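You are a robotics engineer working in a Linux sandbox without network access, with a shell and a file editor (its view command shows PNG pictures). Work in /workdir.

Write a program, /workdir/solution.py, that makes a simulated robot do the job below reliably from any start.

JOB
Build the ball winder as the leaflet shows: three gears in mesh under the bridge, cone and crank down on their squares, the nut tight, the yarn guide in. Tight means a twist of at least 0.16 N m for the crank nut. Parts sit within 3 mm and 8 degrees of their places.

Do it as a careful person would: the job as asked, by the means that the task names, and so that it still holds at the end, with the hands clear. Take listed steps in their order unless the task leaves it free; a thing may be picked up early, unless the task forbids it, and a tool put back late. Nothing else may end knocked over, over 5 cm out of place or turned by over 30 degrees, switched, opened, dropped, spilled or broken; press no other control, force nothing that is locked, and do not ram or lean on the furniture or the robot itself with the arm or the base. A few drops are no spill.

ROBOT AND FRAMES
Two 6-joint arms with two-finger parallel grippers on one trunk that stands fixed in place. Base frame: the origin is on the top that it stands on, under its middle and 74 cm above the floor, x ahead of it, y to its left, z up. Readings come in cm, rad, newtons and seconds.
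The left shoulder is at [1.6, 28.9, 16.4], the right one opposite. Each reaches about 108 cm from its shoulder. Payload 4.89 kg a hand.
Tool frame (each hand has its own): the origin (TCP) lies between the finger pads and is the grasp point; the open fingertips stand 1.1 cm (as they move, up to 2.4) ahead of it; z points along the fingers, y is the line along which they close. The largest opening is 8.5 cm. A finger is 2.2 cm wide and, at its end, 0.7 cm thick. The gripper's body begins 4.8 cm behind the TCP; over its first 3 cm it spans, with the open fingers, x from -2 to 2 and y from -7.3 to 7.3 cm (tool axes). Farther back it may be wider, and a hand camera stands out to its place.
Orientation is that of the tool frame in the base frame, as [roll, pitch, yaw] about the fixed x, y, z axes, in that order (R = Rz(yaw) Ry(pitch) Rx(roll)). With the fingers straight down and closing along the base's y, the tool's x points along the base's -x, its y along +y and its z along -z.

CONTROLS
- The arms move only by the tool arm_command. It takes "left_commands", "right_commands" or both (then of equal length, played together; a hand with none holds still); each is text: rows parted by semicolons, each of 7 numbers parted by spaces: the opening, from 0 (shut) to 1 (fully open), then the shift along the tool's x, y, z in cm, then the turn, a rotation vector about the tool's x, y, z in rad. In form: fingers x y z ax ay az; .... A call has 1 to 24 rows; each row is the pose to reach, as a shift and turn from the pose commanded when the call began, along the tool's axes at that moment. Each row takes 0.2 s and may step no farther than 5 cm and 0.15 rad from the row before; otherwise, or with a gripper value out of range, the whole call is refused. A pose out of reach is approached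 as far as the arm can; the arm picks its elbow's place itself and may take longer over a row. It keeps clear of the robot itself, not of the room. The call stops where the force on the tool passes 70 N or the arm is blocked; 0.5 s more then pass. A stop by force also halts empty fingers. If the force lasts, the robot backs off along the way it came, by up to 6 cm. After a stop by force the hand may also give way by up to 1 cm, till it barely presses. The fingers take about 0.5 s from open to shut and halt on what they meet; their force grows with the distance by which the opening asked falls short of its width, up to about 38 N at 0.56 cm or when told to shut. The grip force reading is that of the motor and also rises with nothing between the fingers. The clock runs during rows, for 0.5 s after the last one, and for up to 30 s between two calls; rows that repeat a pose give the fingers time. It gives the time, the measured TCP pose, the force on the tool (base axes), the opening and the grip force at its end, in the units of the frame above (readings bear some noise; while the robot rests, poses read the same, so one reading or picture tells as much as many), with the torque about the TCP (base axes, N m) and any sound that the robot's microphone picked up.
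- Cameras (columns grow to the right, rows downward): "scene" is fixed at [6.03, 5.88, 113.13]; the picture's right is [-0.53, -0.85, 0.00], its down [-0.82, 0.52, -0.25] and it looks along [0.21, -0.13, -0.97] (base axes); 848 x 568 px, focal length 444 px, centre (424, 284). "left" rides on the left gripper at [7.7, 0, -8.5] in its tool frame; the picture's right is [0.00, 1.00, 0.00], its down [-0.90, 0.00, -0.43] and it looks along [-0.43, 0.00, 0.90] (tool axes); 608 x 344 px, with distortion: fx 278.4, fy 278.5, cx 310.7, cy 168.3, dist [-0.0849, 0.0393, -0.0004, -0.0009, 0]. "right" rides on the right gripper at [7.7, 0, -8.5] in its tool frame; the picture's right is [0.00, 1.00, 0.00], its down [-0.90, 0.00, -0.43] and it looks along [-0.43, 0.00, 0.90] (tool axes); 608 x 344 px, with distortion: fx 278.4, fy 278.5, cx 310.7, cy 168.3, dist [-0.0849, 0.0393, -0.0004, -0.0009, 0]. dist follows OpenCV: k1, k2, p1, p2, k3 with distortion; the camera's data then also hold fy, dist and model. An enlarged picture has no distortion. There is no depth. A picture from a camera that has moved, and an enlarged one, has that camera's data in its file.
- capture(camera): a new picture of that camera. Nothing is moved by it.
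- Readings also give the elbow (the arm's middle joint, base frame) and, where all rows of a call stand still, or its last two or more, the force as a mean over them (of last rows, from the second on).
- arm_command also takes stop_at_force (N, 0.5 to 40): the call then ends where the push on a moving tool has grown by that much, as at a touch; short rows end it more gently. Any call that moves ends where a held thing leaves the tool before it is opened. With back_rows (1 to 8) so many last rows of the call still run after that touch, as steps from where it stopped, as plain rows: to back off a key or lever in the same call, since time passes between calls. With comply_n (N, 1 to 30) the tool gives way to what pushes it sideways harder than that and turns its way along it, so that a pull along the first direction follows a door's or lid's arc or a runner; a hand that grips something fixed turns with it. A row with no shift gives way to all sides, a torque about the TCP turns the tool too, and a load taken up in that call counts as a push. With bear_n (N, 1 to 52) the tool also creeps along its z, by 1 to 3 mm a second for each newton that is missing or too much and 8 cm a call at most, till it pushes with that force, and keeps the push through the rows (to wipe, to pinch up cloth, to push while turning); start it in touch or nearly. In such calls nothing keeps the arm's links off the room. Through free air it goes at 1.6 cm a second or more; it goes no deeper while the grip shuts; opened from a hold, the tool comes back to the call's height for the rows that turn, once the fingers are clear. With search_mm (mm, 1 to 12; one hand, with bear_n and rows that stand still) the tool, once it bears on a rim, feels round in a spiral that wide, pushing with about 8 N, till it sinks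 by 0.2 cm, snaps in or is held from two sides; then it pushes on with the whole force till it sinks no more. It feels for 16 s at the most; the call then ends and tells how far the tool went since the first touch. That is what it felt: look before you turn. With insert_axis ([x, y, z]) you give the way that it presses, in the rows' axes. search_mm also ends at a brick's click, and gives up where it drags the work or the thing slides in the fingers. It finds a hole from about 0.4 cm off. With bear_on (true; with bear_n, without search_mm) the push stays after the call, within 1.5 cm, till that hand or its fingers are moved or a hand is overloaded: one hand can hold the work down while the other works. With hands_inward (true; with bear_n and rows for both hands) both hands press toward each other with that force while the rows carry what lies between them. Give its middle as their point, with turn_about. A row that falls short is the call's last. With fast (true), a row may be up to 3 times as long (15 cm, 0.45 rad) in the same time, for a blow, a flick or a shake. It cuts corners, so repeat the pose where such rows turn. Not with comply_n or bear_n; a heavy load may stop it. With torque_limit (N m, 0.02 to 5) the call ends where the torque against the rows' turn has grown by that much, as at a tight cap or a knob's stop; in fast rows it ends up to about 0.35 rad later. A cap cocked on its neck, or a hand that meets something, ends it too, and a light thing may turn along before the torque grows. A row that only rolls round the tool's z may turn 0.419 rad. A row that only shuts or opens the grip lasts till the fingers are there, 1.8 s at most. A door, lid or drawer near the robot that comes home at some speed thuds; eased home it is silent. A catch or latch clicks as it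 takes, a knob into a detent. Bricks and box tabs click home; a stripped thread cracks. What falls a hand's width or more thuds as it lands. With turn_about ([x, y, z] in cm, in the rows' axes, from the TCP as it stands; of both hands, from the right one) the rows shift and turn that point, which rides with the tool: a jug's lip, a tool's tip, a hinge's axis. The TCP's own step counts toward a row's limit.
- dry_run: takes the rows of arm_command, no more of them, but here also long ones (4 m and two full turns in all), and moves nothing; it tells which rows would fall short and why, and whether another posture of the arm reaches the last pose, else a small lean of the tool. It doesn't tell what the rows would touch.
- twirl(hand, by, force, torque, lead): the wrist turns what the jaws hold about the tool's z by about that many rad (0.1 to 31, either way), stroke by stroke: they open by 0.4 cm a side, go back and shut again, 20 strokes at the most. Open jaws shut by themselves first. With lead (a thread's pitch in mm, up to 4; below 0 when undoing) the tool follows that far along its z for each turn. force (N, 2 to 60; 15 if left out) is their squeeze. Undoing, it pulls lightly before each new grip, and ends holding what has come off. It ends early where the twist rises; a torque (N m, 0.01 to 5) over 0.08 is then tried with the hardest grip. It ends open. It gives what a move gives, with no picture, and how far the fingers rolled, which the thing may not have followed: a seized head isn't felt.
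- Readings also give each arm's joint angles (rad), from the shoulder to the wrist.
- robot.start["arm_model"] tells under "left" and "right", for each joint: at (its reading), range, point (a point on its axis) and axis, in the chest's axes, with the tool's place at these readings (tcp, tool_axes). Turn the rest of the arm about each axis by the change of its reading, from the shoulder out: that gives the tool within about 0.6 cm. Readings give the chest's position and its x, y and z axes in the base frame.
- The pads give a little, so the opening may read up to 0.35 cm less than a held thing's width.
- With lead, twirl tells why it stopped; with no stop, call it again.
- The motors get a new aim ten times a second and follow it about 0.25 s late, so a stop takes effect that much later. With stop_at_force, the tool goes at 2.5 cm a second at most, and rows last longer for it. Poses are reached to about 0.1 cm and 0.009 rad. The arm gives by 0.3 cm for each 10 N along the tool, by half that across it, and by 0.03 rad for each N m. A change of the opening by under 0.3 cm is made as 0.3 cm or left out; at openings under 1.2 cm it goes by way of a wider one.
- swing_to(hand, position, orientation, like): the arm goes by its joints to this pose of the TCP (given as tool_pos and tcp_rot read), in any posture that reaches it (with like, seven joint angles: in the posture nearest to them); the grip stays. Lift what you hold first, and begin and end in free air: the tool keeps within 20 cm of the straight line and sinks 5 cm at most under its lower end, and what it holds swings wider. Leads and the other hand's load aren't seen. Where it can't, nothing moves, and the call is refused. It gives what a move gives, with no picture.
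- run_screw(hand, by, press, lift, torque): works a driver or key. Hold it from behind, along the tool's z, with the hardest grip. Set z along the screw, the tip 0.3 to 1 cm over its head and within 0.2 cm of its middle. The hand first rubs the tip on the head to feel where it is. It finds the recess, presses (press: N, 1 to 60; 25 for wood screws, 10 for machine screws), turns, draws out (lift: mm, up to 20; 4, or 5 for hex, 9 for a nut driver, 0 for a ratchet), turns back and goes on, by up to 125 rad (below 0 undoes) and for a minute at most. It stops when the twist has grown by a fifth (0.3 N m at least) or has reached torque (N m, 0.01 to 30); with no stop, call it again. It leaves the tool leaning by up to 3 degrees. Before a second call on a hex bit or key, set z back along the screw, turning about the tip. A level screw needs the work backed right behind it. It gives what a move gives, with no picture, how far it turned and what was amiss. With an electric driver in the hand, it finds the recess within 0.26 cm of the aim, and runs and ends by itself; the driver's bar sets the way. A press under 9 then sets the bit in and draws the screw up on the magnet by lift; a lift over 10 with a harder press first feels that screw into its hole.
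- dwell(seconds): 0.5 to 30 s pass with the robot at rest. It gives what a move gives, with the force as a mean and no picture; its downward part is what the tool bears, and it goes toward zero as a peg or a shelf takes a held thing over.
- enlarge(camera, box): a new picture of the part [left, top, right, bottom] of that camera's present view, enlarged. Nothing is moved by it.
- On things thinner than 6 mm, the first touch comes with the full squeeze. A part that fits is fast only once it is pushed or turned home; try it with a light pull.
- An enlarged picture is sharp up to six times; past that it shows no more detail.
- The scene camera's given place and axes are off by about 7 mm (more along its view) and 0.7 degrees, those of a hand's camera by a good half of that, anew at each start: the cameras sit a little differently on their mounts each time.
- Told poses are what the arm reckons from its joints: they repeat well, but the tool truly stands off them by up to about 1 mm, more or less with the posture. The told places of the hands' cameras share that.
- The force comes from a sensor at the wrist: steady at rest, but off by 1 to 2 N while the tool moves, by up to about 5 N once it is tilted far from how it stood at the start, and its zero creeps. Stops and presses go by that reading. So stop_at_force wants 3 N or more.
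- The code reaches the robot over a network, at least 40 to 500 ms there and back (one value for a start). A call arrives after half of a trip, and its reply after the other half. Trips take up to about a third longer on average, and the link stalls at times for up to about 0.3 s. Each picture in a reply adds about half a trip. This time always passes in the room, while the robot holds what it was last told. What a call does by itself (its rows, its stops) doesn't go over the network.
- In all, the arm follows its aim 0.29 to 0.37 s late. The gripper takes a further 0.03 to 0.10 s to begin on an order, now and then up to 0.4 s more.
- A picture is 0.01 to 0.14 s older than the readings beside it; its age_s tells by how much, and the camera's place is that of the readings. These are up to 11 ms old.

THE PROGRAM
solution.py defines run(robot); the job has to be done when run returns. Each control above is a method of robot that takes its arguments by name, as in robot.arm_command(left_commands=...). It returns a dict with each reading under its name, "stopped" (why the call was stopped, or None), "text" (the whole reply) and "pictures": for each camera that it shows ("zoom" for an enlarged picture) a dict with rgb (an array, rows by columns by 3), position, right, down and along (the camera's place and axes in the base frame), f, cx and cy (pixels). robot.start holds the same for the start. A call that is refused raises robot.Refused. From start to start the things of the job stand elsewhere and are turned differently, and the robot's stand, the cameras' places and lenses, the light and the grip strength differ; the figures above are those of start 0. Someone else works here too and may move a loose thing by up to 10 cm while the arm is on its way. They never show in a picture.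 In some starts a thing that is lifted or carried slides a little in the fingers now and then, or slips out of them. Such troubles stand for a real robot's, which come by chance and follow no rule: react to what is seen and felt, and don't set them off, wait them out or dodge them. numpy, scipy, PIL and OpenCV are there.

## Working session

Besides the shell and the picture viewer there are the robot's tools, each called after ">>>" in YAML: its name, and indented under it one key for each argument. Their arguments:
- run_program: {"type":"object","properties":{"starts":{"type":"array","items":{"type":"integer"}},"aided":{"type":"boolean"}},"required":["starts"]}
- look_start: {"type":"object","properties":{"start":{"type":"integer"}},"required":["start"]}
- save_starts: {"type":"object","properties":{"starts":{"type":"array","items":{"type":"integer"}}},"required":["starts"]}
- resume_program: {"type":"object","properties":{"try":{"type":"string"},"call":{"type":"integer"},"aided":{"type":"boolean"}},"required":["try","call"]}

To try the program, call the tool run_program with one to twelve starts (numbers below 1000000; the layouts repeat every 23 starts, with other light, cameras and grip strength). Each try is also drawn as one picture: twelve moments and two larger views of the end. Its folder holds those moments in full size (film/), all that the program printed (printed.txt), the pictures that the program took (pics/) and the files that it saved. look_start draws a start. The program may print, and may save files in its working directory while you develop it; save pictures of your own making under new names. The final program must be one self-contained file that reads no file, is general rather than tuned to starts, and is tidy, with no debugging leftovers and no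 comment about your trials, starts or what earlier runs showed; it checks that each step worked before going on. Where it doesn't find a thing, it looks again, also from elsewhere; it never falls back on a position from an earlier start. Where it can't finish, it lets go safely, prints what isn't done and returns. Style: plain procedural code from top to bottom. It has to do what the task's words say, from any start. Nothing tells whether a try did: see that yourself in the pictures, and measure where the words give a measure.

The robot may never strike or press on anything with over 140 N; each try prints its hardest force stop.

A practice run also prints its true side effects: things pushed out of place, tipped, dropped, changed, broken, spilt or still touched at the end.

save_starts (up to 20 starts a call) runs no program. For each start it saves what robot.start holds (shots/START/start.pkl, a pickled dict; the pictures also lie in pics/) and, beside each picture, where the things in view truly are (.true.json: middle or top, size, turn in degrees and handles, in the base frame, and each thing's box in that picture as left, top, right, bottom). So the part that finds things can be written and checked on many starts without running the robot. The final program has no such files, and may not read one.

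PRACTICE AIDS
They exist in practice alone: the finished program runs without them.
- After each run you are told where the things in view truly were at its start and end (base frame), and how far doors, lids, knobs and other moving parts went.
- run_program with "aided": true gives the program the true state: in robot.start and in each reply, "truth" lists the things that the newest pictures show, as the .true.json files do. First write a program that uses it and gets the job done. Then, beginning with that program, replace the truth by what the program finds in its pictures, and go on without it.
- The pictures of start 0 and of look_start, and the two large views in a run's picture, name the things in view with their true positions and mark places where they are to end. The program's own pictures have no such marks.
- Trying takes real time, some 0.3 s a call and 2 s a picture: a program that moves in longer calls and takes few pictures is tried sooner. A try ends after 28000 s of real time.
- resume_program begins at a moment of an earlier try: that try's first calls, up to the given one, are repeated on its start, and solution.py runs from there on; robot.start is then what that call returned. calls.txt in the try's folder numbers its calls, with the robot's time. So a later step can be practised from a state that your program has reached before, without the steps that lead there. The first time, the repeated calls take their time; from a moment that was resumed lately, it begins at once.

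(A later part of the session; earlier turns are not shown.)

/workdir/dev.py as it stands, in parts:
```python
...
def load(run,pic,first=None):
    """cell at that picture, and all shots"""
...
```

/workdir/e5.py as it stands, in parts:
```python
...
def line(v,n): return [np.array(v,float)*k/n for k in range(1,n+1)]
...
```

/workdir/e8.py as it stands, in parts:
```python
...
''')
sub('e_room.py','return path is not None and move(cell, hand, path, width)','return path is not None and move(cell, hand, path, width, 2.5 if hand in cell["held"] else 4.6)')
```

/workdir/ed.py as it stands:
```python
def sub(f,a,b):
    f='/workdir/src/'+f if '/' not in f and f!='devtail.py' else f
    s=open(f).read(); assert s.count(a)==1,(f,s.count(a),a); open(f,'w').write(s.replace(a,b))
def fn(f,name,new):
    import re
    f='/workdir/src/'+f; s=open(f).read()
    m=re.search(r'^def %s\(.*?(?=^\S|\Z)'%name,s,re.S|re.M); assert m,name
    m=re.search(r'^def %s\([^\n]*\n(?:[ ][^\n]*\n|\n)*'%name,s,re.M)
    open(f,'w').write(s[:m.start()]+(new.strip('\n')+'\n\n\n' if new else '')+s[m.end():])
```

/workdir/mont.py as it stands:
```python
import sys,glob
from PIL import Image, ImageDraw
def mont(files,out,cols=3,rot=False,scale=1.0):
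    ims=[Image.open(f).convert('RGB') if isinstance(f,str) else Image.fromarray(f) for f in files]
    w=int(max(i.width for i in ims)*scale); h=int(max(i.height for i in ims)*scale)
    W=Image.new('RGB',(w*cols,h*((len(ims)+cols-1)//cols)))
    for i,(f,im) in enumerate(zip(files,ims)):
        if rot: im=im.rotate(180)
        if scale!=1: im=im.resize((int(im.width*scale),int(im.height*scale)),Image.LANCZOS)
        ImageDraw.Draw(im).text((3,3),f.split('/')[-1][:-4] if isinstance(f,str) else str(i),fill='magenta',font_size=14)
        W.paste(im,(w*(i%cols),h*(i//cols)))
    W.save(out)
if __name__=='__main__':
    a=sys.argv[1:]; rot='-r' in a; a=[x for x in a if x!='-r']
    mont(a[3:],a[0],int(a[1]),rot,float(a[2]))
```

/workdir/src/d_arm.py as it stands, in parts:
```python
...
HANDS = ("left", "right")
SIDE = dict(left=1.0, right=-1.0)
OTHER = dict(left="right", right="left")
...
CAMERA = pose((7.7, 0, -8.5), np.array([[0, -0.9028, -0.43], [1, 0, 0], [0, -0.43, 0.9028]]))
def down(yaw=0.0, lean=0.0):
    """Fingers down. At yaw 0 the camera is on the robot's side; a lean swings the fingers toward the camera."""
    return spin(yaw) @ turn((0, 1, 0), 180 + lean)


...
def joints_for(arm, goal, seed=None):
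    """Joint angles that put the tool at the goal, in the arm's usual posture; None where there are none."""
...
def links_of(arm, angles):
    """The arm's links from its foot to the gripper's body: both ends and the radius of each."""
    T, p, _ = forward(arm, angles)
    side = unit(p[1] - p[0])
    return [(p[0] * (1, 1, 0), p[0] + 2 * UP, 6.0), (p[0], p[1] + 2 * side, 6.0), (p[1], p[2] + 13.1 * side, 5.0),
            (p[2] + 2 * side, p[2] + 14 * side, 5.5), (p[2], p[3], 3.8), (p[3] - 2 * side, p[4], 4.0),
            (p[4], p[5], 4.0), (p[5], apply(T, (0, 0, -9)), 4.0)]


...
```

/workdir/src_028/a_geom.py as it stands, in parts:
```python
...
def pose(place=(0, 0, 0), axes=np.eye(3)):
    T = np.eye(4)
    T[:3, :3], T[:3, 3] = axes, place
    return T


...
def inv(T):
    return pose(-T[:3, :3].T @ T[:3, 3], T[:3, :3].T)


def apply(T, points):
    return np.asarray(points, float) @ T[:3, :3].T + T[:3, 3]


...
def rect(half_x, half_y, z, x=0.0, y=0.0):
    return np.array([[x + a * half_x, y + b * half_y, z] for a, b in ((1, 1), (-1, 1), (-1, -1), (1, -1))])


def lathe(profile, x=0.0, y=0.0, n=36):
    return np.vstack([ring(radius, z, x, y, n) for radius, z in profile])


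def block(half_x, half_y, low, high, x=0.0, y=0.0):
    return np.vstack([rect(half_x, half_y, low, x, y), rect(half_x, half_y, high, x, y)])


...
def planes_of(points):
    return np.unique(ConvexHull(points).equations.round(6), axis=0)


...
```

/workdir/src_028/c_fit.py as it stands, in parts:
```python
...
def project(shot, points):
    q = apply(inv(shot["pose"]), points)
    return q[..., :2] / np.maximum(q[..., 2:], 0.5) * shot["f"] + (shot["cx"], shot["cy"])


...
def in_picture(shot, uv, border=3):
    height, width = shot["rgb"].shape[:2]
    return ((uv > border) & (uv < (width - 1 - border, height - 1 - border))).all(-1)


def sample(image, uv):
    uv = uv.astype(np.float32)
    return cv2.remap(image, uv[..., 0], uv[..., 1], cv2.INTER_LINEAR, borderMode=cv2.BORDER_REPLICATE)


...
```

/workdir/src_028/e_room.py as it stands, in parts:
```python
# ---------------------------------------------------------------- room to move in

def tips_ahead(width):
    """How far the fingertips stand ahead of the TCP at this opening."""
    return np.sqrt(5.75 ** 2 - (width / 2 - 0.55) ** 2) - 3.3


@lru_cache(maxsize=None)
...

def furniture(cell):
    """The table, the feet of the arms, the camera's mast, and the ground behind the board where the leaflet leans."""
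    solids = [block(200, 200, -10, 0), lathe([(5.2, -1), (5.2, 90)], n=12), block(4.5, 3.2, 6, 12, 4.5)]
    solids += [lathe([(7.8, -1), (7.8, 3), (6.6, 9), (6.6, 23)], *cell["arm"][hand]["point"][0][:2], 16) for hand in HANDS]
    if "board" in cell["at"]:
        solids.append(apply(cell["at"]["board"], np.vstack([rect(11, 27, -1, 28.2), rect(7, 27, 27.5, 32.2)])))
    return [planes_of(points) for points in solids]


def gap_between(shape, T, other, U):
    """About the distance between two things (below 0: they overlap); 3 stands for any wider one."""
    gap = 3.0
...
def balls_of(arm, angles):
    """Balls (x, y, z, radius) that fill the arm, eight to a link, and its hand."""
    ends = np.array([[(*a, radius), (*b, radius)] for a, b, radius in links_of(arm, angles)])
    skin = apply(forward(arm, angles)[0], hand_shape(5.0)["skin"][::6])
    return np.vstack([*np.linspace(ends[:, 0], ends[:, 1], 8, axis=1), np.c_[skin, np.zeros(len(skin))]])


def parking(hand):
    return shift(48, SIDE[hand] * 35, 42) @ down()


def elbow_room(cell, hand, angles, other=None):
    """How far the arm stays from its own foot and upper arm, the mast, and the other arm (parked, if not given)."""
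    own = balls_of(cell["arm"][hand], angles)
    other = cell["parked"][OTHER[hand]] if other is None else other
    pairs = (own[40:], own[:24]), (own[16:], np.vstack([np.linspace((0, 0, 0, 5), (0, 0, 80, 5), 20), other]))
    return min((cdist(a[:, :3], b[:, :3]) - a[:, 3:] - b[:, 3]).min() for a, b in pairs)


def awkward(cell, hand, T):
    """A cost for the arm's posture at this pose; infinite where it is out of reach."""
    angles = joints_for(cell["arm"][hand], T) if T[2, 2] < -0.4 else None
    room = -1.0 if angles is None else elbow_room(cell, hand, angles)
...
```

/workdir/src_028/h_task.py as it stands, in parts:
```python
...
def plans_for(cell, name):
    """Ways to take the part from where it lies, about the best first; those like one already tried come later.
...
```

```bash
cd /workdir && cat > t37.py <<'EOF'
from dev import *
ims=[]
for run in ('028_start80','028_start66','028_start70','028_start71','028_start76','028_start73'):
    cell,S,L,PP=load('runs/'+run,10); B=cell['at']['board']
    # top-down mosaic in the board's frame
    G=np.stack(np.broadcast_arrays(*np.meshgrid(np.arange(50,-35,-0.4),np.arange(75,-90,-0.4),indexing='ij'),0.0),-1)
    P=apply(B,G); im=np.zeros(G.shape[:2]+(3,),np.uint8)
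    sc=L[0][2]['pictures']['scene']; sc=dict(sc,pose=pose(sc['position'],np.array([sc[k] for k in('right','down','along')]).T))
    for s in [sc]+[S[k] for k in (1,3,0,2)]:
        uv=project(s,P); ok=in_picture(s,uv)&(apply(inv(s['pose']),P)[...,2]>1)
        if s is not sc: ok&=uv[...,1]>130
        im[ok]=sample(s['rgb'],uv)[ok]
    for x in (38.3,0): cv2.line(im,(0,int((50-x)/0.4)),(999,int((50-x)/0.4)),(255,0,255),1)
    for y in (62.7,0,-50): cv2.line(im,(int((75-y)/0.4),0),(int((75-y)/0.4),999),(255,0,255),1)
    ims.append(im)
cv2.imwrite('v.png',np.vstack([np.hstack(ims[:3]),np.hstack(ims[3:])])[...,::-1])
EOF
python3 t37.py
```

```text
(no output)
```

View /workdir/v.png

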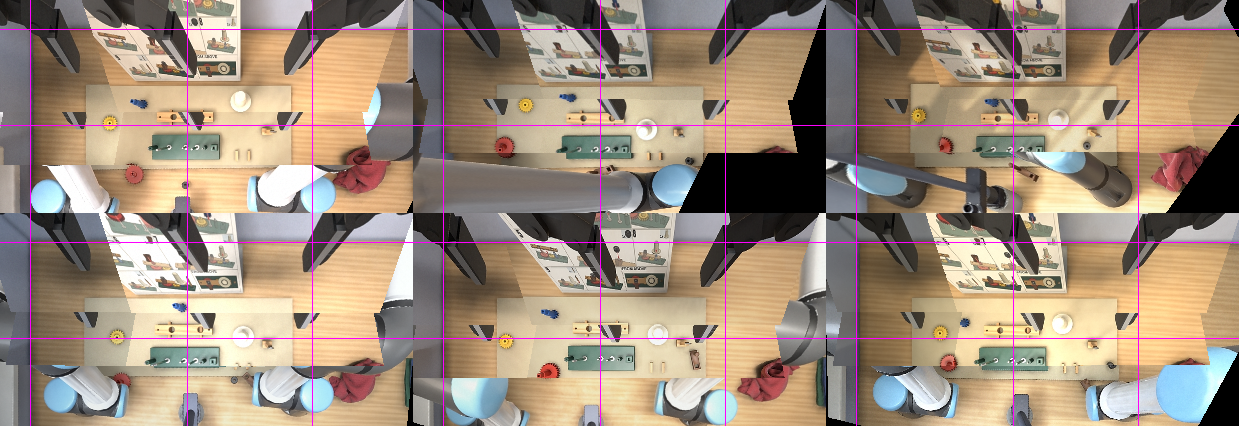

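```bash
cd /workdir && cat > e10.py <<'EOF'
from ed import *
sub('d_arm.py','(p[3] - 2 * side, p[4], 4.0)','(p[3] - 3.2 * side, p[4], 4.0)')
sub('e_room.py','''# ---------------------------------------------------------------- room to move in

''','''# ---------------------------------------------------------------- room to move in

# The table stands in a corner: how far the walls are behind and to the left of the board's middle.
WALLS = (39.0, 64.0)


''')
fn('e_room.py','furniture','''
def furniture(cell):
    """The table, the camera's mast and the arms' feet; round the board, the leaflet behind and the cloths beside it."""
    solids = [block(200, 200, -10, 0), lathe([(5.2, -1), (5.2, 90)], n=12), block(4.5, 3.2, 6, 12, 4.5)]
    solids += [lathe([(7.8, -1), (7.8, 3), (6.6, 9), (6.6, 23)], *arm["point"][0][:2], 16)
               for arm in cell["arm"].values()]
    if "board" in cell["at"]:
        leaflet, cloths = np.vstack([rect(11, 27, -1, 28.2), rect(7, 27, 27.5, 32.2)]), block(14, 30, -1, 7, -18, -85)
        solids += [apply(cell["at"]["board"], points) for points in (leaflet, cloths)]
    return [planes_of(points) for points in solids]
''')
fn('e_room.py','elbow_room','''
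def elbow_room(cell, hand, angles, other=None):
    """How far the arm stays from its foot and upper arm, the mast, the walls and the other arm (parked, if not given)."""
    own, mast = balls_of(cell["arm"][hand], angles), np.linspace((0, 0, 0, 5), (0, 0, 80, 5), 20)
    other = cell["parked"][OTHER[hand]] if other is None else other
    pairs = (own[40:], own[:24]), (own[16:], np.vstack([mast, other]))
    rooms = [(cdist(a[:, :3], b[:, :3]) - a[:, 3:] - b[:, 3]).min() for a, b in pairs]
    if "board" in cell["at"]:
        rooms.append((WALLS - apply(inv(cell["at"]["board"]), own[:, :3])[:, :2] - own[:, 3:]).min() + 1)
    return min(rooms)
''')
EOF
python3 e10.py; cat > t38.py <<'EOF'
from dev import *
cell,S,L,PP=load('runs/028_start80',10)
for x,y,z,yaw in [(34,24,44,0),(36,40,42,20),(38,33,42,10),(38,10,40,-15)]:
  for hand in HANDS:
    out=[]
    for lean in (8,35):
        R=down(SIDE[hand]*yaw,lean); T=pose(np.array([x,SIDE[hand]*y,z])-apply(R,CAMERA[:3,3]))@R
        q=joints_for(cell['arm'][hand],T); out.append(round(elbow_room(cell,hand,q),1))
    print(x,y,z,yaw,hand,out)
print([elbow_room(cell,h,joints_for(cell['arm'][h],parking(h))) for h in HANDS])
# plans for every part at its start place, in many runs
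for run in sorted(glob.glob('runs/02[68]_start*')):
    L=pickle.load(open(run+'/log.pkl','rb')); PP=pickle.load(open(run+'/shots.pkl','rb')); out=[]
    for name in ('large','idler','small','crank','nut'):
        k=next(k for k,P in enumerate(PP) if P['what']==(name,) and name in P['at'] and not P['held'])
        cell,S,_,_=load(run,k); p=next(plans_for(cell,name),None)
        out.append('%s %s'%(name[:2],'NONE' if p is None else '%s%s %.0f'%(p['hand'][0],'D'*p['direct'],p['cost'])))
    print(run[5:],cell['at']['board'][:2,3].round(),' | '.join(out),flush=True)
EOF
timeout 570 python3 t38.py
```

```text
34 24 44 0 left [np.float64(13.9), np.float64(13.9)]
34 24 44 0 right [np.float64(18.5), np.float64(17.2)]
36 40 42 20 left [np.float64(3.6), np.float64(1.0)]
36 40 42 20 right [np.float64(13.4), np.float64(16.9)]
38 33 42 10 left [np.float64(9.0), np.float64(7.8)]
38 33 42 10 right [np.float64(15.6), np.float64(17.5)]
38 10 40 -15 left [np.float64(13.9), np.float64(13.9)]
38 10 40 -15 right [np.float64(16.9), np.float64(15.6)]
[np.float64(8.795316376249794), np.float64(15.749145439314649)]
026_start31 [36. -3.] la lD 1 | id lD 0 | sm lD 0 | cr rD 4 | nu r 15
026_start32 [31.  2.] la lD 5 | id lD 1 | sm lD 0 | cr rD 2 | nu r 16
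026_start35 [31.  2.] la lD 7 | id lD 1 | sm lD 0 | cr rD 9 | nu r 22
026_start36 [36. -3.] la lD 3 | id lD 1 | sm lD 0 | cr rD 9 | nu r 13
026_start38 [31.  2.] la lD 6 | id lD 0 | sm lD 0 | cr rD 5 | nu r 17
026_start40 [31.  2.] la lD 6 | id lD 0 | sm lD 0 | cr rD 5 | nu r 12
026_start42 [31.  2.] la lD 7 | id lD 1 | sm lD 0 | cr r 13 | nu r 15
026_start45 [36. -3.] la lD 5 | id lD 0 | sm lD 0 | cr r 15 | nu r 12
026_start47 [31. -3.] la lD 1 | id lD 1 | sm lD 0 | cr rD 9 | nu r 16
026_start51 [31.  2.] la lD 7 | id lD 1 | sm lD 0 | cr r 13 | nu r 23
026_start53 [36. -3.] la lD 1 | id lD 1 | sm lD 0 | cr rD 5 | nu r 20
026_start55 [31.  2.] la lD 5 | id lD 1 | sm lD 0 | cr rD 2 | nu r 16
028_start66 [31.  2.] la lD 6 | id lD 0 | sm lD 0 | cr l 16 | nu r 18
028_start67 [31.  2.] la rD 6 | id lD 2 | sm lD 0 | cr r 20 | nu r 23
028_start68 [36. -3.] la lD 5 | id lD 0 | sm lD 0 | cr r 14 | nu r 11
028_start70 [31. -3.] la lD 1 | id lD 1 | sm lD 0 | cr rD 8 | nu r 15
028_start71 [31.  2.] la lD 8 | id lD 1 | sm lD 0 | cr rD 7 | nu rD 4
028_start73 [31.  2.] la lD 4 | id lD 1 | sm lD 0 | cr r 14 | nu r 15
028_start74 [31.  2.] la lD 7 | id lD 1 | sm lD 0 | cr r 13 | nu r 23
028_start76 [36. -3.] la lD 1 | id lD 1 | sm lD 0 | cr rD 5 | nu r 20
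028_start79 [36. -3.] la lD 1 | id lD 0 | sm rD 0 | cr rD 6 | nu r 23
028_start80 [36. -3.] la lD 2 | id lD 0 | sm lD 0 | cr r 18 | nu r 14
```

```bash
cd /workdir && ls && cat build.sh && wc -l src/*.py && cat src/e_room.py src/g_look.py
```

```text
base1.pkl
base_lib.py
bench.pkl
bench.py
bench_out.pkl
build.sh
bv.py
cal1.pkl
dev.py
devdrop.py
devlib.py
devtail.py
dr.sh
dry.pkl
e1.py
e10.py
e2.py
e3.py
e4.py
e5.py
e6.py
e7.py
e8.py
e9.py
ed.py
ev.sh
feat.pkl
last.sh
mkbench.py
mkresume.py
mont.py
nt.sh
nut_29.pkl
nut_37.pkl
o1.txt
o2.txt
pics
prof.out
runs
shots
solution.py
src
src_026
src_028
src_028pre
start0
sup.py
t1.py
t10.py
t11.py
t12.py
t13.py
t14.py
t15.py
t16.py
t17.py
t18.py
t19.py
t2.py
t20.py
t21.py
t22.py
t23.py
t24.py
t25.py
t26.py
t27.py
t28.py
t29.py
t3.py
t30.py
t31.py
t32.py
t33.py
t34.py
t35.py
t36.py
t37.py
t38.py
t4.py
t5.py
t6.py
t7.py
t8.py
t9.py
tab.py
v
v.png
x1.py
x2.py
x3.py
#!/bin/bash
cd /workdir; cat src/*.py "$@" > solution.py; python3 -m pyflakes solution.py 2>/dev/null; python3 -c "compile(open('solution.py').read(),'s','exec')"
  173 src/a_geom.py
   86 src/b_parts.py
  183 src/c_fit.py
  127 src/d_arm.py
  187 src/e_room.py
  133 src/f_find.py
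  245 src/g_look.py
  173 src/h_task.py
  117 src/i_hold.py
  176 src/j_fit.py
   50 src/k_run.py
 1650 total
# ---------------------------------------------------------------- room to move in

# The table stands in a corner: how far the walls are behind and to the left of the board's middle.
WALLS = (39.0, 64.0)


def tips_ahead(width):
    """How far the fingertips stand ahead of the TCP at this opening."""
    return np.sqrt(5.75 ** 2 - (width / 2 - 0.55) ** 2) - 3.3


@lru_cache(maxsize=None)
def hand_shape(width):
    tip, gap = tips_ahead(width), width / 2
    finger = [(1.1, gap, gap + 0.7, tip), (1.1, gap, gap + 1.35, tip - 0.7), (1.1, gap, gap + 1.35, tip - 3.8)]
    links = [(1.4, gap, gap + 1.5, tip - 3.4), (2.0, gap, gap + 2.9, tip - 4.5), (2.0, 1.0, max(6.3, gap + 3), -7.0),
             (2.0, 1.0, max(6.3, gap + 3), -9.0)]
    solids = [np.vstack([rect(x, (outer - inner) / 2, z, 0, side * (outer + inner) / 2) for x, inner, outer, z in part])
              for part in (finger, links) for side in (1, -1)]
    solids += [block(2.0, 3.8, -8.0, -4.8), lathe([(3.9, -7.8), (4.5, -15.0), (4.5, -19.0)], n=12),
               block(1.3, 1.8, -12.8, -8.2, -5.0), block(3.0, 1.0, -14.0, -11.5, 6.0),
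               block(1.9, 2.2, -12.5, -7.6, 8.6)]
    return make_shape(solids, spacing=0.8)


def furniture(cell):
    """The table, the camera's mast and the arms' feet; round the board, the leaflet behind and the cloths beside it."""
    solids = [block(200, 200, -10, 0), lathe([(5.2, -1), (5.2, 90)], n=12), block(4.5, 3.2, 6, 12, 4.5)]
    solids += [lathe([(7.8, -1), (7.8, 3), (6.6, 9), (6.6, 23)], *arm["point"][0][:2], 16)
               for arm in cell["arm"].values()]
    if "board" in cell["at"]:
        leaflet, cloths = np.vstack([rect(11, 27, -1, 28.2), rect(7, 27, 27.5, 32.2)]), block(14, 30, -1, 7, -18, -85)
        solids += [apply(cell["at"]["board"], points) for points in (leaflet, cloths)]
    return [planes_of(points) for points in solids]


def gap_between(shape, T, other, U):
    """About the distance between two things (below 0: they overlap); 3 stands for any wider one."""
    gap = 3.0
    for a, b, relative in ((shape, other, inv(U) @ T), (other, shape, inv(T) @ U)):
        points = apply(relative, a["skin"])
        points = points[((points > b["corners"].min(0) - 3) & (points < b["corners"].max(0) + 3)).all(1)]
        if len(points):
            gap = min(gap, clearance(b["bulk"], points).min())
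    return gap


def room_around(cell, shape, T, skip=()):
    gaps = [gap_between(shape, T, SHAPES[name], U) for name, U in cell["at"].items() if name not in skip]
    return min([clearance(cell["furniture"], apply(T, shape["skin"])).min(), *gaps])


def room_for_hand(cell, hand, T, width, skip=()):
    """The free room around the hand at this pose, around its wrist and around what it holds."""
    name, grip = cell["held"].get(hand, (None, None))
    room = room_around(cell, hand_shape(round(width, 1)), T, (name, *skip))
    room = min(room, clearance(cell["furniture"], apply(T, [(0, 0, -24)]))[0] - 6)
    return min(room, room_around(cell, SHAPES[name], T @ grip, (name, *skip))) if name else room


def sight_blocks(cell, shots, name):
    """The other things that may stand between the cameras and this one."""
    things = dict(cell["at"], **{held: tool_pose(cell, hand) @ grip for hand, (held, grip) in cell["held"].items()})
    return [planes for other, U in things.items() if other != name
            and any(in_picture(s, project(s, apply(U, SHAPES[other]["skin"]))).any() for s in shots)
            for planes in move_planes(U, SHAPES[other]["bulk"][other == "board":])] + cell["furniture"][1:]


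def resting(cell, name, spot, R):
    """The pose of a thing that is turned like R and lies on the board or the table with its middle over the spot."""
    shape, R = SHAPES[name], R[:3, :3]
    T = pose(np.r_[spot[:2], 0] - R @ shape["middle"], R)
    if name in ("board", "base"):
        return pose((*T[:2, 3], 0), R)
    corners = apply(T, shape["corners"])
    over = np.abs(apply(inv(cell["at"]["board"]), corners)[:, :2]) < (16, 41) if "board" in cell["at"] else [[True]]
    return shift(0, 0, (BOARD_TOP * np.all(over, 1) - corners[:, 2]).max()) @ T


def joints_now(cell, hand):
    return np.array(cell["now"][hand + "_joint angles"])[cell["arm"][hand]["real"]]


def balls_of(arm, angles):
    """Balls (x, y, z, radius) that fill the arm, eight to a link, and its hand."""
    ends = np.array([[(*a, radius), (*b, radius)] for a, b, radius in links_of(arm, angles)])
    skin = apply(forward(arm, angles)[0], hand_shape(5.0)["skin"][::6])
    return np.vstack([*np.linspace(ends[:, 0], ends[:, 1], 8, axis=1), np.c_[skin, np.zeros(len(skin))]])


def parking(hand):
    return shift(48, SIDE[hand] * 35, 42) @ down()


def elbow_room(cell, hand, angles, other=None):
    """How far the arm stays from its foot and upper arm, the mast, the walls and the other arm (parked, if not given)."""
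    own, mast = balls_of(cell["arm"][hand], angles), np.linspace((0, 0, 0, 5), (0, 0, 80, 5), 20)
    other = cell["parked"][OTHER[hand]] if other is None else other
    pairs = (own[40:], own[:24]), (own[16:], np.vstack([mast, other]))
    rooms = [(cdist(a[:, :3], b[:, :3]) - a[:, 3:] - b[:, 3]).min() for a, b in pairs]
    if "board" in cell["at"]:
        rooms.append((WALLS - apply(inv(cell["at"]["board"]), own[:, :3])[:, :2] - own[:, 3:]).min() + 1)
    return min(rooms)


def awkward(cell, hand, T):
    """A cost for the arm's posture at this pose; infinite where it is out of reach."""
    angles = joints_for(cell["arm"][hand], T) if T[2, 2] < -0.4 else None
    room = -1.0 if angles is None else elbow_room(cell, hand, angles)
    if room < 2.5:
        return np.inf
    return (angle_between(T[:3, 2], -UP) / 15 + abs(angles[5]) / 1.5 + 2 * max(0, 4.5 - room) ** 2
            + 8 * max(0, angles[2] - 2.6) + 8 * max(0, 0.9 - angles[2]))


def in_reach(cell, hand, path):
    """Asks the robot whether the arm can follow this path without meeting itself."""
    rows = as_rows(cell["aim"][hand], path)[np.unique(np.linspace(1, len(path), 24).round().astype(int))]
    try:
        return "short" not in cell["robot"].dry_run(**as_commands(hand, rows, cell["width"][hand]))["text"]
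    except cell["robot"].Refused:
        return False


def by_joints(arm, a, b):
    """The poses that the tool passes when the joints turn evenly from a to b; None where one is out of reach."""
    first, last, path = joints_for(arm, a), joints_for(arm, b), [a]
    if first is None or last is None:
        return None
    count = int(np.abs(last - first).max() / 0.01) + 1
    for k in range(1, count):
        T = forward(arm, first + (last - first) * k / count)[0]
        step = to_vector(inv(path[-1]) @ T)
        if np.linalg.norm(step[:3]) > 3.8 or np.linalg.norm(step[3:]) > 0.11:
            path.append(T)
    return [*path, b]


def ways_between(arm, start, goal):
    """Paths from start to goal, the lowest and plainest first: out, up, over by the joints, down and in."""
    ends = [(T, T @ shift(0, 0, -6), shift(*12 * unit((38, 0) - T[:2, 3]), 3) @ T) for T in (start, goal)]
    for (first, last), height in product(product(*ends), (0, 10, 13, 16, 19, 23, 28, 34)):
        if not 0 < height <= min(first[2, 3], last[2, 3]):
            over = by_joints(arm, *(shift(0, 0, max(0, height - T[2, 3])) @ T for T in (first, last)))
            if over:
                path = [start, first, *over, last, goal]
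                yield [T for before, T in zip(path, path[1:]) if np.abs(T - before).max() > 1e-6] or [goal]


def arm_room(cell, hand, poses):
    """The arm's elbow room at each of these poses in turn, with the other arm as it stands."""
    angles, other = joints_now(cell, hand), balls_of(cell["arm"][OTHER[hand]], joints_now(cell, OTHER[hand]))
    for T in poses:
        angles = joints_for(cell["arm"][hand], T, angles)
        yield -np.inf if angles is None else elbow_room(cell, hand, angles, other)


def route(cell, hand, goal, width, then=()):
    """A free way to the goal from which the arm can go on through the further poses. None where there is none."""
    start, asked = cell["aim"][hand], 0
    around = min(room_for_hand(cell, hand, T, width) for T in (start, goal))
    inner = min(arm_room(cell, hand, (start, goal)))
    for wish, elbow in ((min(1.5, around - 0.2), min(3.5, inner - 0.2)), (min(0.5, around - 0.1), min(2.0, inner - 0.5))):
        for path in ways_between(cell["arm"][hand], start, goal):
            if (asked < 6 and all(room >= elbow for room in arm_room(cell, hand, in_steps(start, path)))
                    and all(room_for_hand(cell, hand, T, width) >= wish for T in in_steps(start, path, 1.5, 0.1))):
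                if in_reach(cell, hand, in_steps(start, [*path, *then])):
                    return path
                asked += 1
    return None


def travel(cell, hand, goal, width=None, then=()):
    """Park the other hand and take this one to the goal. Tells whether it got there."""
    park(cell, OTHER[hand])
    wide = cell["now"][hand + "_width"] if hand in cell["held"] else max(cell["width"][hand], width or 0)
    path = route(cell, hand, goal, wide, then)
    return path is not None and move(cell, hand, path, width, 2.5 if hand in cell["held"] else 4.6)


def park(cell, hand):
    if np.abs(cell["aim"][hand] - parking(hand)).max() > 0.5:
        path = route(cell, hand, parking(hand), cell["now"][hand + "_width"])
        if path:
            move(cell, hand, path)


# ---------------------------------------------------------------- looking

# The share of its edges that a close picture has to bear out before a thing counts as seen.
SUPPORT = dict(base=0.3, large=0.33, idler=0.33, small=0.33, bridge=0.33, crank=0.36, nut=0.3, cone=0.3, guide=0.33)


def take(cell, hand, name=None, T=None, margin=1.0):
    """A picture from this hand: of its whole view, or enlarged round the place where a thing should be."""
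    if cell["moved"]:
        cell["now"], cell["moved"] = cell["robot"].dwell(seconds=0.5), False
    lens = cell["robot"].start["pictures"][hand]
    size = np.array(lens["rgb"].shape[1::-1], float)
    middle, half = size / 2, size / 2
    if name:
        q = apply(inv(tool_pose(cell, hand) @ CAMERA @ cell["mount"][hand]) @ T, SHAPES[name]["corners"])
        uv = np.clip(q[:, :2] / np.maximum(q[:, 2:], 1.0) * lens["f"] * 0.97 + (lens["cx"], lens["cy"]), 0, size)
        half = size * np.clip(((np.ptp(uv, axis=0) / 2 + margin * lens["f"] / q[:, 2].mean()) / size).max(), 0.09, 0.5)
        middle = np.clip((uv.min(0) + uv.max(0)) / 2, half, size - half)
    reply = cell["robot"].enlarge(camera=hand, box=[int(round(v)) for v in (*(middle - half), *(middle + half))])
    return new_shot(cell, reply["pictures"]["zoom"], hand)


def view_pose(target, distance, yaw, lean):
    """The tool's pose from which its camera has the target a little below the fingers."""
    R = down(yaw, lean)
    return pose(target - apply(R, CAMERA[:3, 3] + distance * unit((-0.28, 0, 1)))) @ R


def look_at(cell, hand, name, T, avoid=(), margin=2.0):
    """A picture of a thing and this margin round it, from well above and not from the ways to avoid.

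    None if the arm can't get there."""
    target, views = apply(T, SHAPES[name]["middle"]), []
    distance = 14 + 0.5 * SHAPES[name]["size"] + 1.5 * margin
    for yaw, lean, more in product(range(-180, 180, 30), (-25, -10, 0, 15, 30, 45), (0, 6)):
        goal = view_pose(target, distance + more, yaw, lean)
        angles, way = joints_for(cell["arm"][hand], goal), apply(goal, CAMERA[:3, 3]) - target
        if angles is not None and all(angle_between(way, other) > 22 for other in avoid):
            slant = abs(angle_between(way, UP) - 30 * (name == "guide" and tilt_of(T) < 30 and margin < 8))
            cost = np.abs(angles - joints_now(cell, hand)).max() + slant / 20 + more / 6
            views.append((cost + abs(yaw) / (60 if name == "bridge" else 200), goal, angles))
    blocks = [planes for other, U in cell["at"].items() if other not in (name, "board", "base") and margin < 8
              for planes in move_planes(U, SHAPES[other]["bulk"])] + cell["furniture"][1:]
    tries = 0
    for _, goal, angles in sorted(views, key=lambda view: view[0]):
        eye = apply(goal, CAMERA[:3, 3])
        arms = np.vstack([balls_of(cell["arm"][hand], angles)[:24], cell["parked"][OTHER[hand]]])
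        free = (cdist(np.linspace(target, eye, 12), arms[:, :3]) - arms[:, 3]).min() > 1.5
        if (tries < 6 and free and elbow_room(cell, hand, angles) > 3.5 and room_for_hand(cell, hand, goal, WIDEST) > 2
                and not crosses(blocks, target[None], eye[None])[0]):
            if travel(cell, hand, goal, WIDEST):
                return take(cell, hand, name, T, margin)
            tries += 1
    return None


def survey(cell, hand, sweep=0):
    """Wide pictures of this hand's side of the table: of the far part, then of the near one."""
    shots = []
    x, y, z, yaw = [(34, 24, 44, 0), (36, 40, 42, 20), (38, 10, 40, -15)][sweep % 3]
    for lean in (8, 35):
        R = down(SIDE[hand] * yaw, lean)
        if travel(cell, hand, pose(np.array([x, SIDE[hand] * y, z]) - apply(R, CAMERA[:3, 3])) @ R, WIDEST):
            shots.append(take(cell, hand))
    return shots


def camera_misses(v, base, seen):
    """By how many pixels the base is missed if the camera sits off by v[:6] and the base stands off by v[6:]."""
    T = shift(*v[6:8]) @ base @ spin(v[8])
    misses = [project(dict(shot, pose=shot["told"] @ from_vector(v)), apply(T, points)) - uv for shot, points, uv in seen]
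    return np.r_[np.concatenate(misses).ravel(), v[:3] * (6, 6, 2), v[3:6] * 250]


def calibrate(cell, hand):
    """Find how the camera really sits on this hand, and which way round the winder's base stands, from pictures of
    the base taken all round it. Tells whether they agree."""
    shape, rough, shots, trials = SHAPES["base"], cell["at"]["base"], [], []
    for yaw, lean in ((50, 0), (0, 12), (-50, 0)):
        if travel(cell, hand, view_pose(apply(rough, (0, 0, 3)), 27, SIDE[hand] * yaw, lean), WIDEST):
            shots.append(take(cell, hand, "base", rough, 1.5))
    for base in (rough, rough @ spin(180)):
        seen, total = [], 0.0
        for shot in shots:
            guesses = [shift(0, 0, z) @ base @ spin(yaw) for yaw in (-3, 0, 3) for z in np.arange(-2.4, 2.5, 0.6)]
            fits = [refined("base", T, [shot], (), (0.5, 0.3, 0.2, 0.1, 0.1))
                    for _, T in best_matches(shape, guesses, shot, 3.0, 0.2)[:2]]
            support, T = max(fits, key=lambda fit: fit[0])
            if support > SUPPORT["base"]:
                points = visible_edges(shape, T, shot, most=60)[0]
                seen.append((shot, points, project(shot, apply(T, points))))
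                total += support
        trials.append((total, base, seen))
    _, base, seen = max(trials, key=lambda trial: trial[0])
    if len(seen) < 2:
        return False
    fit = least_squares(camera_misses, np.zeros(9), x_scale=[1, 1, 1, 0.03, 0.03, 0.03, 1, 1, 3], args=(base, seen))
    if np.sqrt(np.mean(fit.fun ** 2)) > 1.5:
        return False
    cell["mount"][hand], cell["at"]["base"] = from_vector(fit.x), shift(*fit.x[6:8]) @ base @ spin(fit.x[8])
    return True


def refined(name, T, shots, others, slack=(0.3, 0.2, 0.1, 0.06)):
    """Fit the thing from this pose on: (support, pose). A gear is tried turned on by parts of a tooth and, for its
    square, by whole teeth."""
    shape = SHAPES[name]
    T = fit_edges(shape, T, shots, slack, others=others)
    if name in TEETH:
        pitch = 360 / TEETH[name]
        T = max((T @ spin(pitch * k / 6) for k in range(-2, 4)), key=lambda U: edge_support(shape, U, shots, others))
        T = fit_edges(shape, T, shots, slack[-2:], others=others)
        options = [T @ spin(pitch * k) for k in range(dict(large=6, idler=1, small=5)[name])]
        T = max(options, key=lambda U: edge_support(SQUARE, U, shots, others))
    return edge_support(shape, T, shots, others), T


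def likely(cell, name, T, shots, others, support):
    """Whether the thing could really be there: in view, of the right colour, and resting on something."""
    skin = apply(T, SHAPES[name]["skin"])
    shown = [shot for shot in shots if in_picture(shot, project(shot, skin)).mean() > 0.8
             and crosses(others + shot["hiding"], skin + 0.2 * UP, shot["pose"][None, :3, 3]).mean() < 0.5]
    plain = name in PALE or support > 1.6 * SUPPORT[name]
    return (any(plain or standing_out(name, T, shot) > 0.08 for shot in shown)
            and room_around(cell, SHAPES[name], T, [name]) < 0.7)


def above_ground(cell, name, T, shot):
    """The pose, drawn toward the camera if it would reach into the board or the table."""
    middle, eye = apply(T, SHAPES[name]["middle"]), shot["pose"][:3, 3]
    sunk = max(0.0, resting(cell, name, middle, T)[2, 3] - T[2, 3])
    return pose((eye - middle) * sunk / max(1.0, eye[2] - middle[2])) @ T


def unlike(shape, matches, count):
    """The best of the matches, without those that are much like a better one."""
    kept, marks = [], shape["middle"] + np.array([(0, 0, 0), 2 * UP, shape["longest"] * shape["size"] / 2])
    for _, T in matches:
        if len(kept) < count and all(np.abs(apply(T, marks) - apply(U, marks))[:, :2].max() > 0.7 for U in kept):
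            kept.append(T)
    return kept


def locate(cell, name, shots, near, radius=2.0):
    """Find a thing that lies within the radius of this pose, in any posture, also on the winder: (support, pose)."""
    shape, others = SHAPES[name], sight_blocks(cell, shots, name)
    shot = dict(shots[-1], known=[(SHAPES[other], U, sight_blocks(cell, shots, other))
                                  for other, U in cell["at"].items() if other != name])
    spot, fits = apply(near, shape["middle"]), [(0.0, 0.0, near)]
    by_base = (np.abs(apply(inv(cell["at"]["base"]), spot)[:2]) - (4.8, 13)).max() < radius + 1
    spot = on_level(shot, project(shot, spot), 2.5)[0]
    for leans in ((0, 180), LEANS):
        guesses = guesses_at(cell, name, spot, leans)
        matches = best_matches(shape, guesses, shot, radius + shape["size"] / 12, 0.1 + shape["size"] / 80,
                               levels=(0, 1.6, 3.6, 5.8) if by_base else (0,))
        level = [next((T for _, T in matches if abs(tilt_of(T) - lean) < 1), near) for lean in (0, 180, 90)]
        seated = [seat for seat in [nearest_seat(cell, name, near)] if np.hypot(*(seat - near)[:2, 3]) < radius + 1]
        for T in unlike(shape, matches, 10) + level[2:] if leans == LEANS else [near, *level[:2], *seated]:
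            T = above_ground(cell, name, fit_edges(shape, T, [shot], (0.5, 0.3)), shot)
            support, T = refined(name, T, [shot], others)
            if len(shots) > 1:
                support, T = refined(name, T, shots, others, (0.5, 0.3, 0.2, 0.1, 0.06))
            raised = above_ground(cell, name, T, shot)
            if raised[2, 3] < T[2, 3] + 1 and likely(cell, name, raised, shots, others, support):
                fits.append((edge_evidence(shape, T, shots, others), support, raised))
        _, support, T = max(fits, key=lambda fit: fit[0])
        if support > 1.5 * SUPPORT[name] and abs(wrap(tilt_of(T), 180)) < 3:
            break
    return support, T


def either_look(cell, name, near, shots, margin):
    """A picture of a place from the nearer hand or else the other, from another way than those taken so far."""
    ways = [shot["pose"][:3, 3] - apply(near, SHAPES[name]["middle"]) for shot in shots]
    first, second = sorted(HANDS, key=lambda hand: -SIDE[hand] * near[1, 3])
    return look_at(cell, first, name, near, ways, margin) or look_at(cell, second, name, near, ways, margin)


def confirm(cell, name, near):
    """Look at a place from close by, from two ways if in doubt. Gives the pictures if the thing is there."""
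    shots, support, T = [], 0.0, near
    for _ in range(2):
        shot = either_look(cell, name, T, shots, 2.0)
        if shot is None:
            break
        shots.append(shot)
        support, T = locate(cell, name, shots, T)
        if support < 0.7 * SUPPORT[name] or (support > 1.4 * SUPPORT[name] and tilt_of(T) < 3):
            break
    if support < SUPPORT[name]:
        return None
    cell["at"][name] = T
    return shots


def search_near(cell, name, near):
    """Search the ground all round a place, from two ways if need be. Gives close pictures of the thing, or None."""
    shots, found = [], None
    while len(shots) < 2 and not found:
        shots.append(either_look(cell, name, near, shots, 11.0))
        if shots[-1] is None:
            break
        support, T = locate(cell, name, shots[-1:], near, 13.0)
        found = confirm(cell, name, T) if support > 0.7 * SUPPORT[name] else None
    return found


def look_for(cell, name):
    """Find the thing where it was last seen, or near there, or anywhere on the table. Gives close pictures, or None."""
    last = cell["at"].pop(name, None)
    shots = None if last is None or cell["lost"] else confirm(cell, name, last)
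    cell["lost"] = False
    if last is not None and not shots:
        shots = search_near(cell, name, last)
    for sweep in range(3):
        if shots:
            break
        wide = [shot for hand in HANDS for shot in survey(cell, hand, sweep)]
        places = sightings(cell, name, wide)
        if last is not None:
            places.sort(key=lambda place: -place[0] / (15 + np.linalg.norm(place[1][:2, 3] - last[:2, 3])))
        shots = next(filter(None, (confirm(cell, name, T) for _, T in places[:3])), None)
        if places and not shots:
            shots = search_near(cell, name, places[min(sweep, len(places) - 1)][1])
    return shots


def follow_base(cell, shots):
    """Measure the winder's base again; what sits on it goes along. Tells whether it was seen."""
    shape, old, others = SHAPES["base"], cell["at"]["base"], sight_blocks(cell, shots, "base")
    stiff = (30, 30, 150, 3e4, 3e4, 300)
    T = fit_edges(shape, old, shots, (0.2, 0.1, 0.1), stiff, others)
    support = edge_support(shape, T, shots, others)
    for radius, step in ((3.0, 0.2), (11.0, 0.35)):
        if support < 1.3 * SUPPORT["base"]:
            guesses = [old @ spin(yaw) for yaw in range(-30, 31, 2)]
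            U = best_matches(shape, guesses, shots[-1], radius, step, others)[0][1]
            U = fit_edges(shape, U, shots, (0.4, 0.2, 0.1, 0.1), stiff, others)
            support, T = max((support, T), (edge_support(shape, U, shots, others), U), key=lambda fit: fit[0])
    if support > SUPPORT["base"]:
        for name in ("base", *cell["done"]):
            cell["at"][name] = pose(T[:3, 3]) @ spin(heading(T)) @ inv(old) @ cell["at"][name]
    return support > SUPPORT["base"]
```

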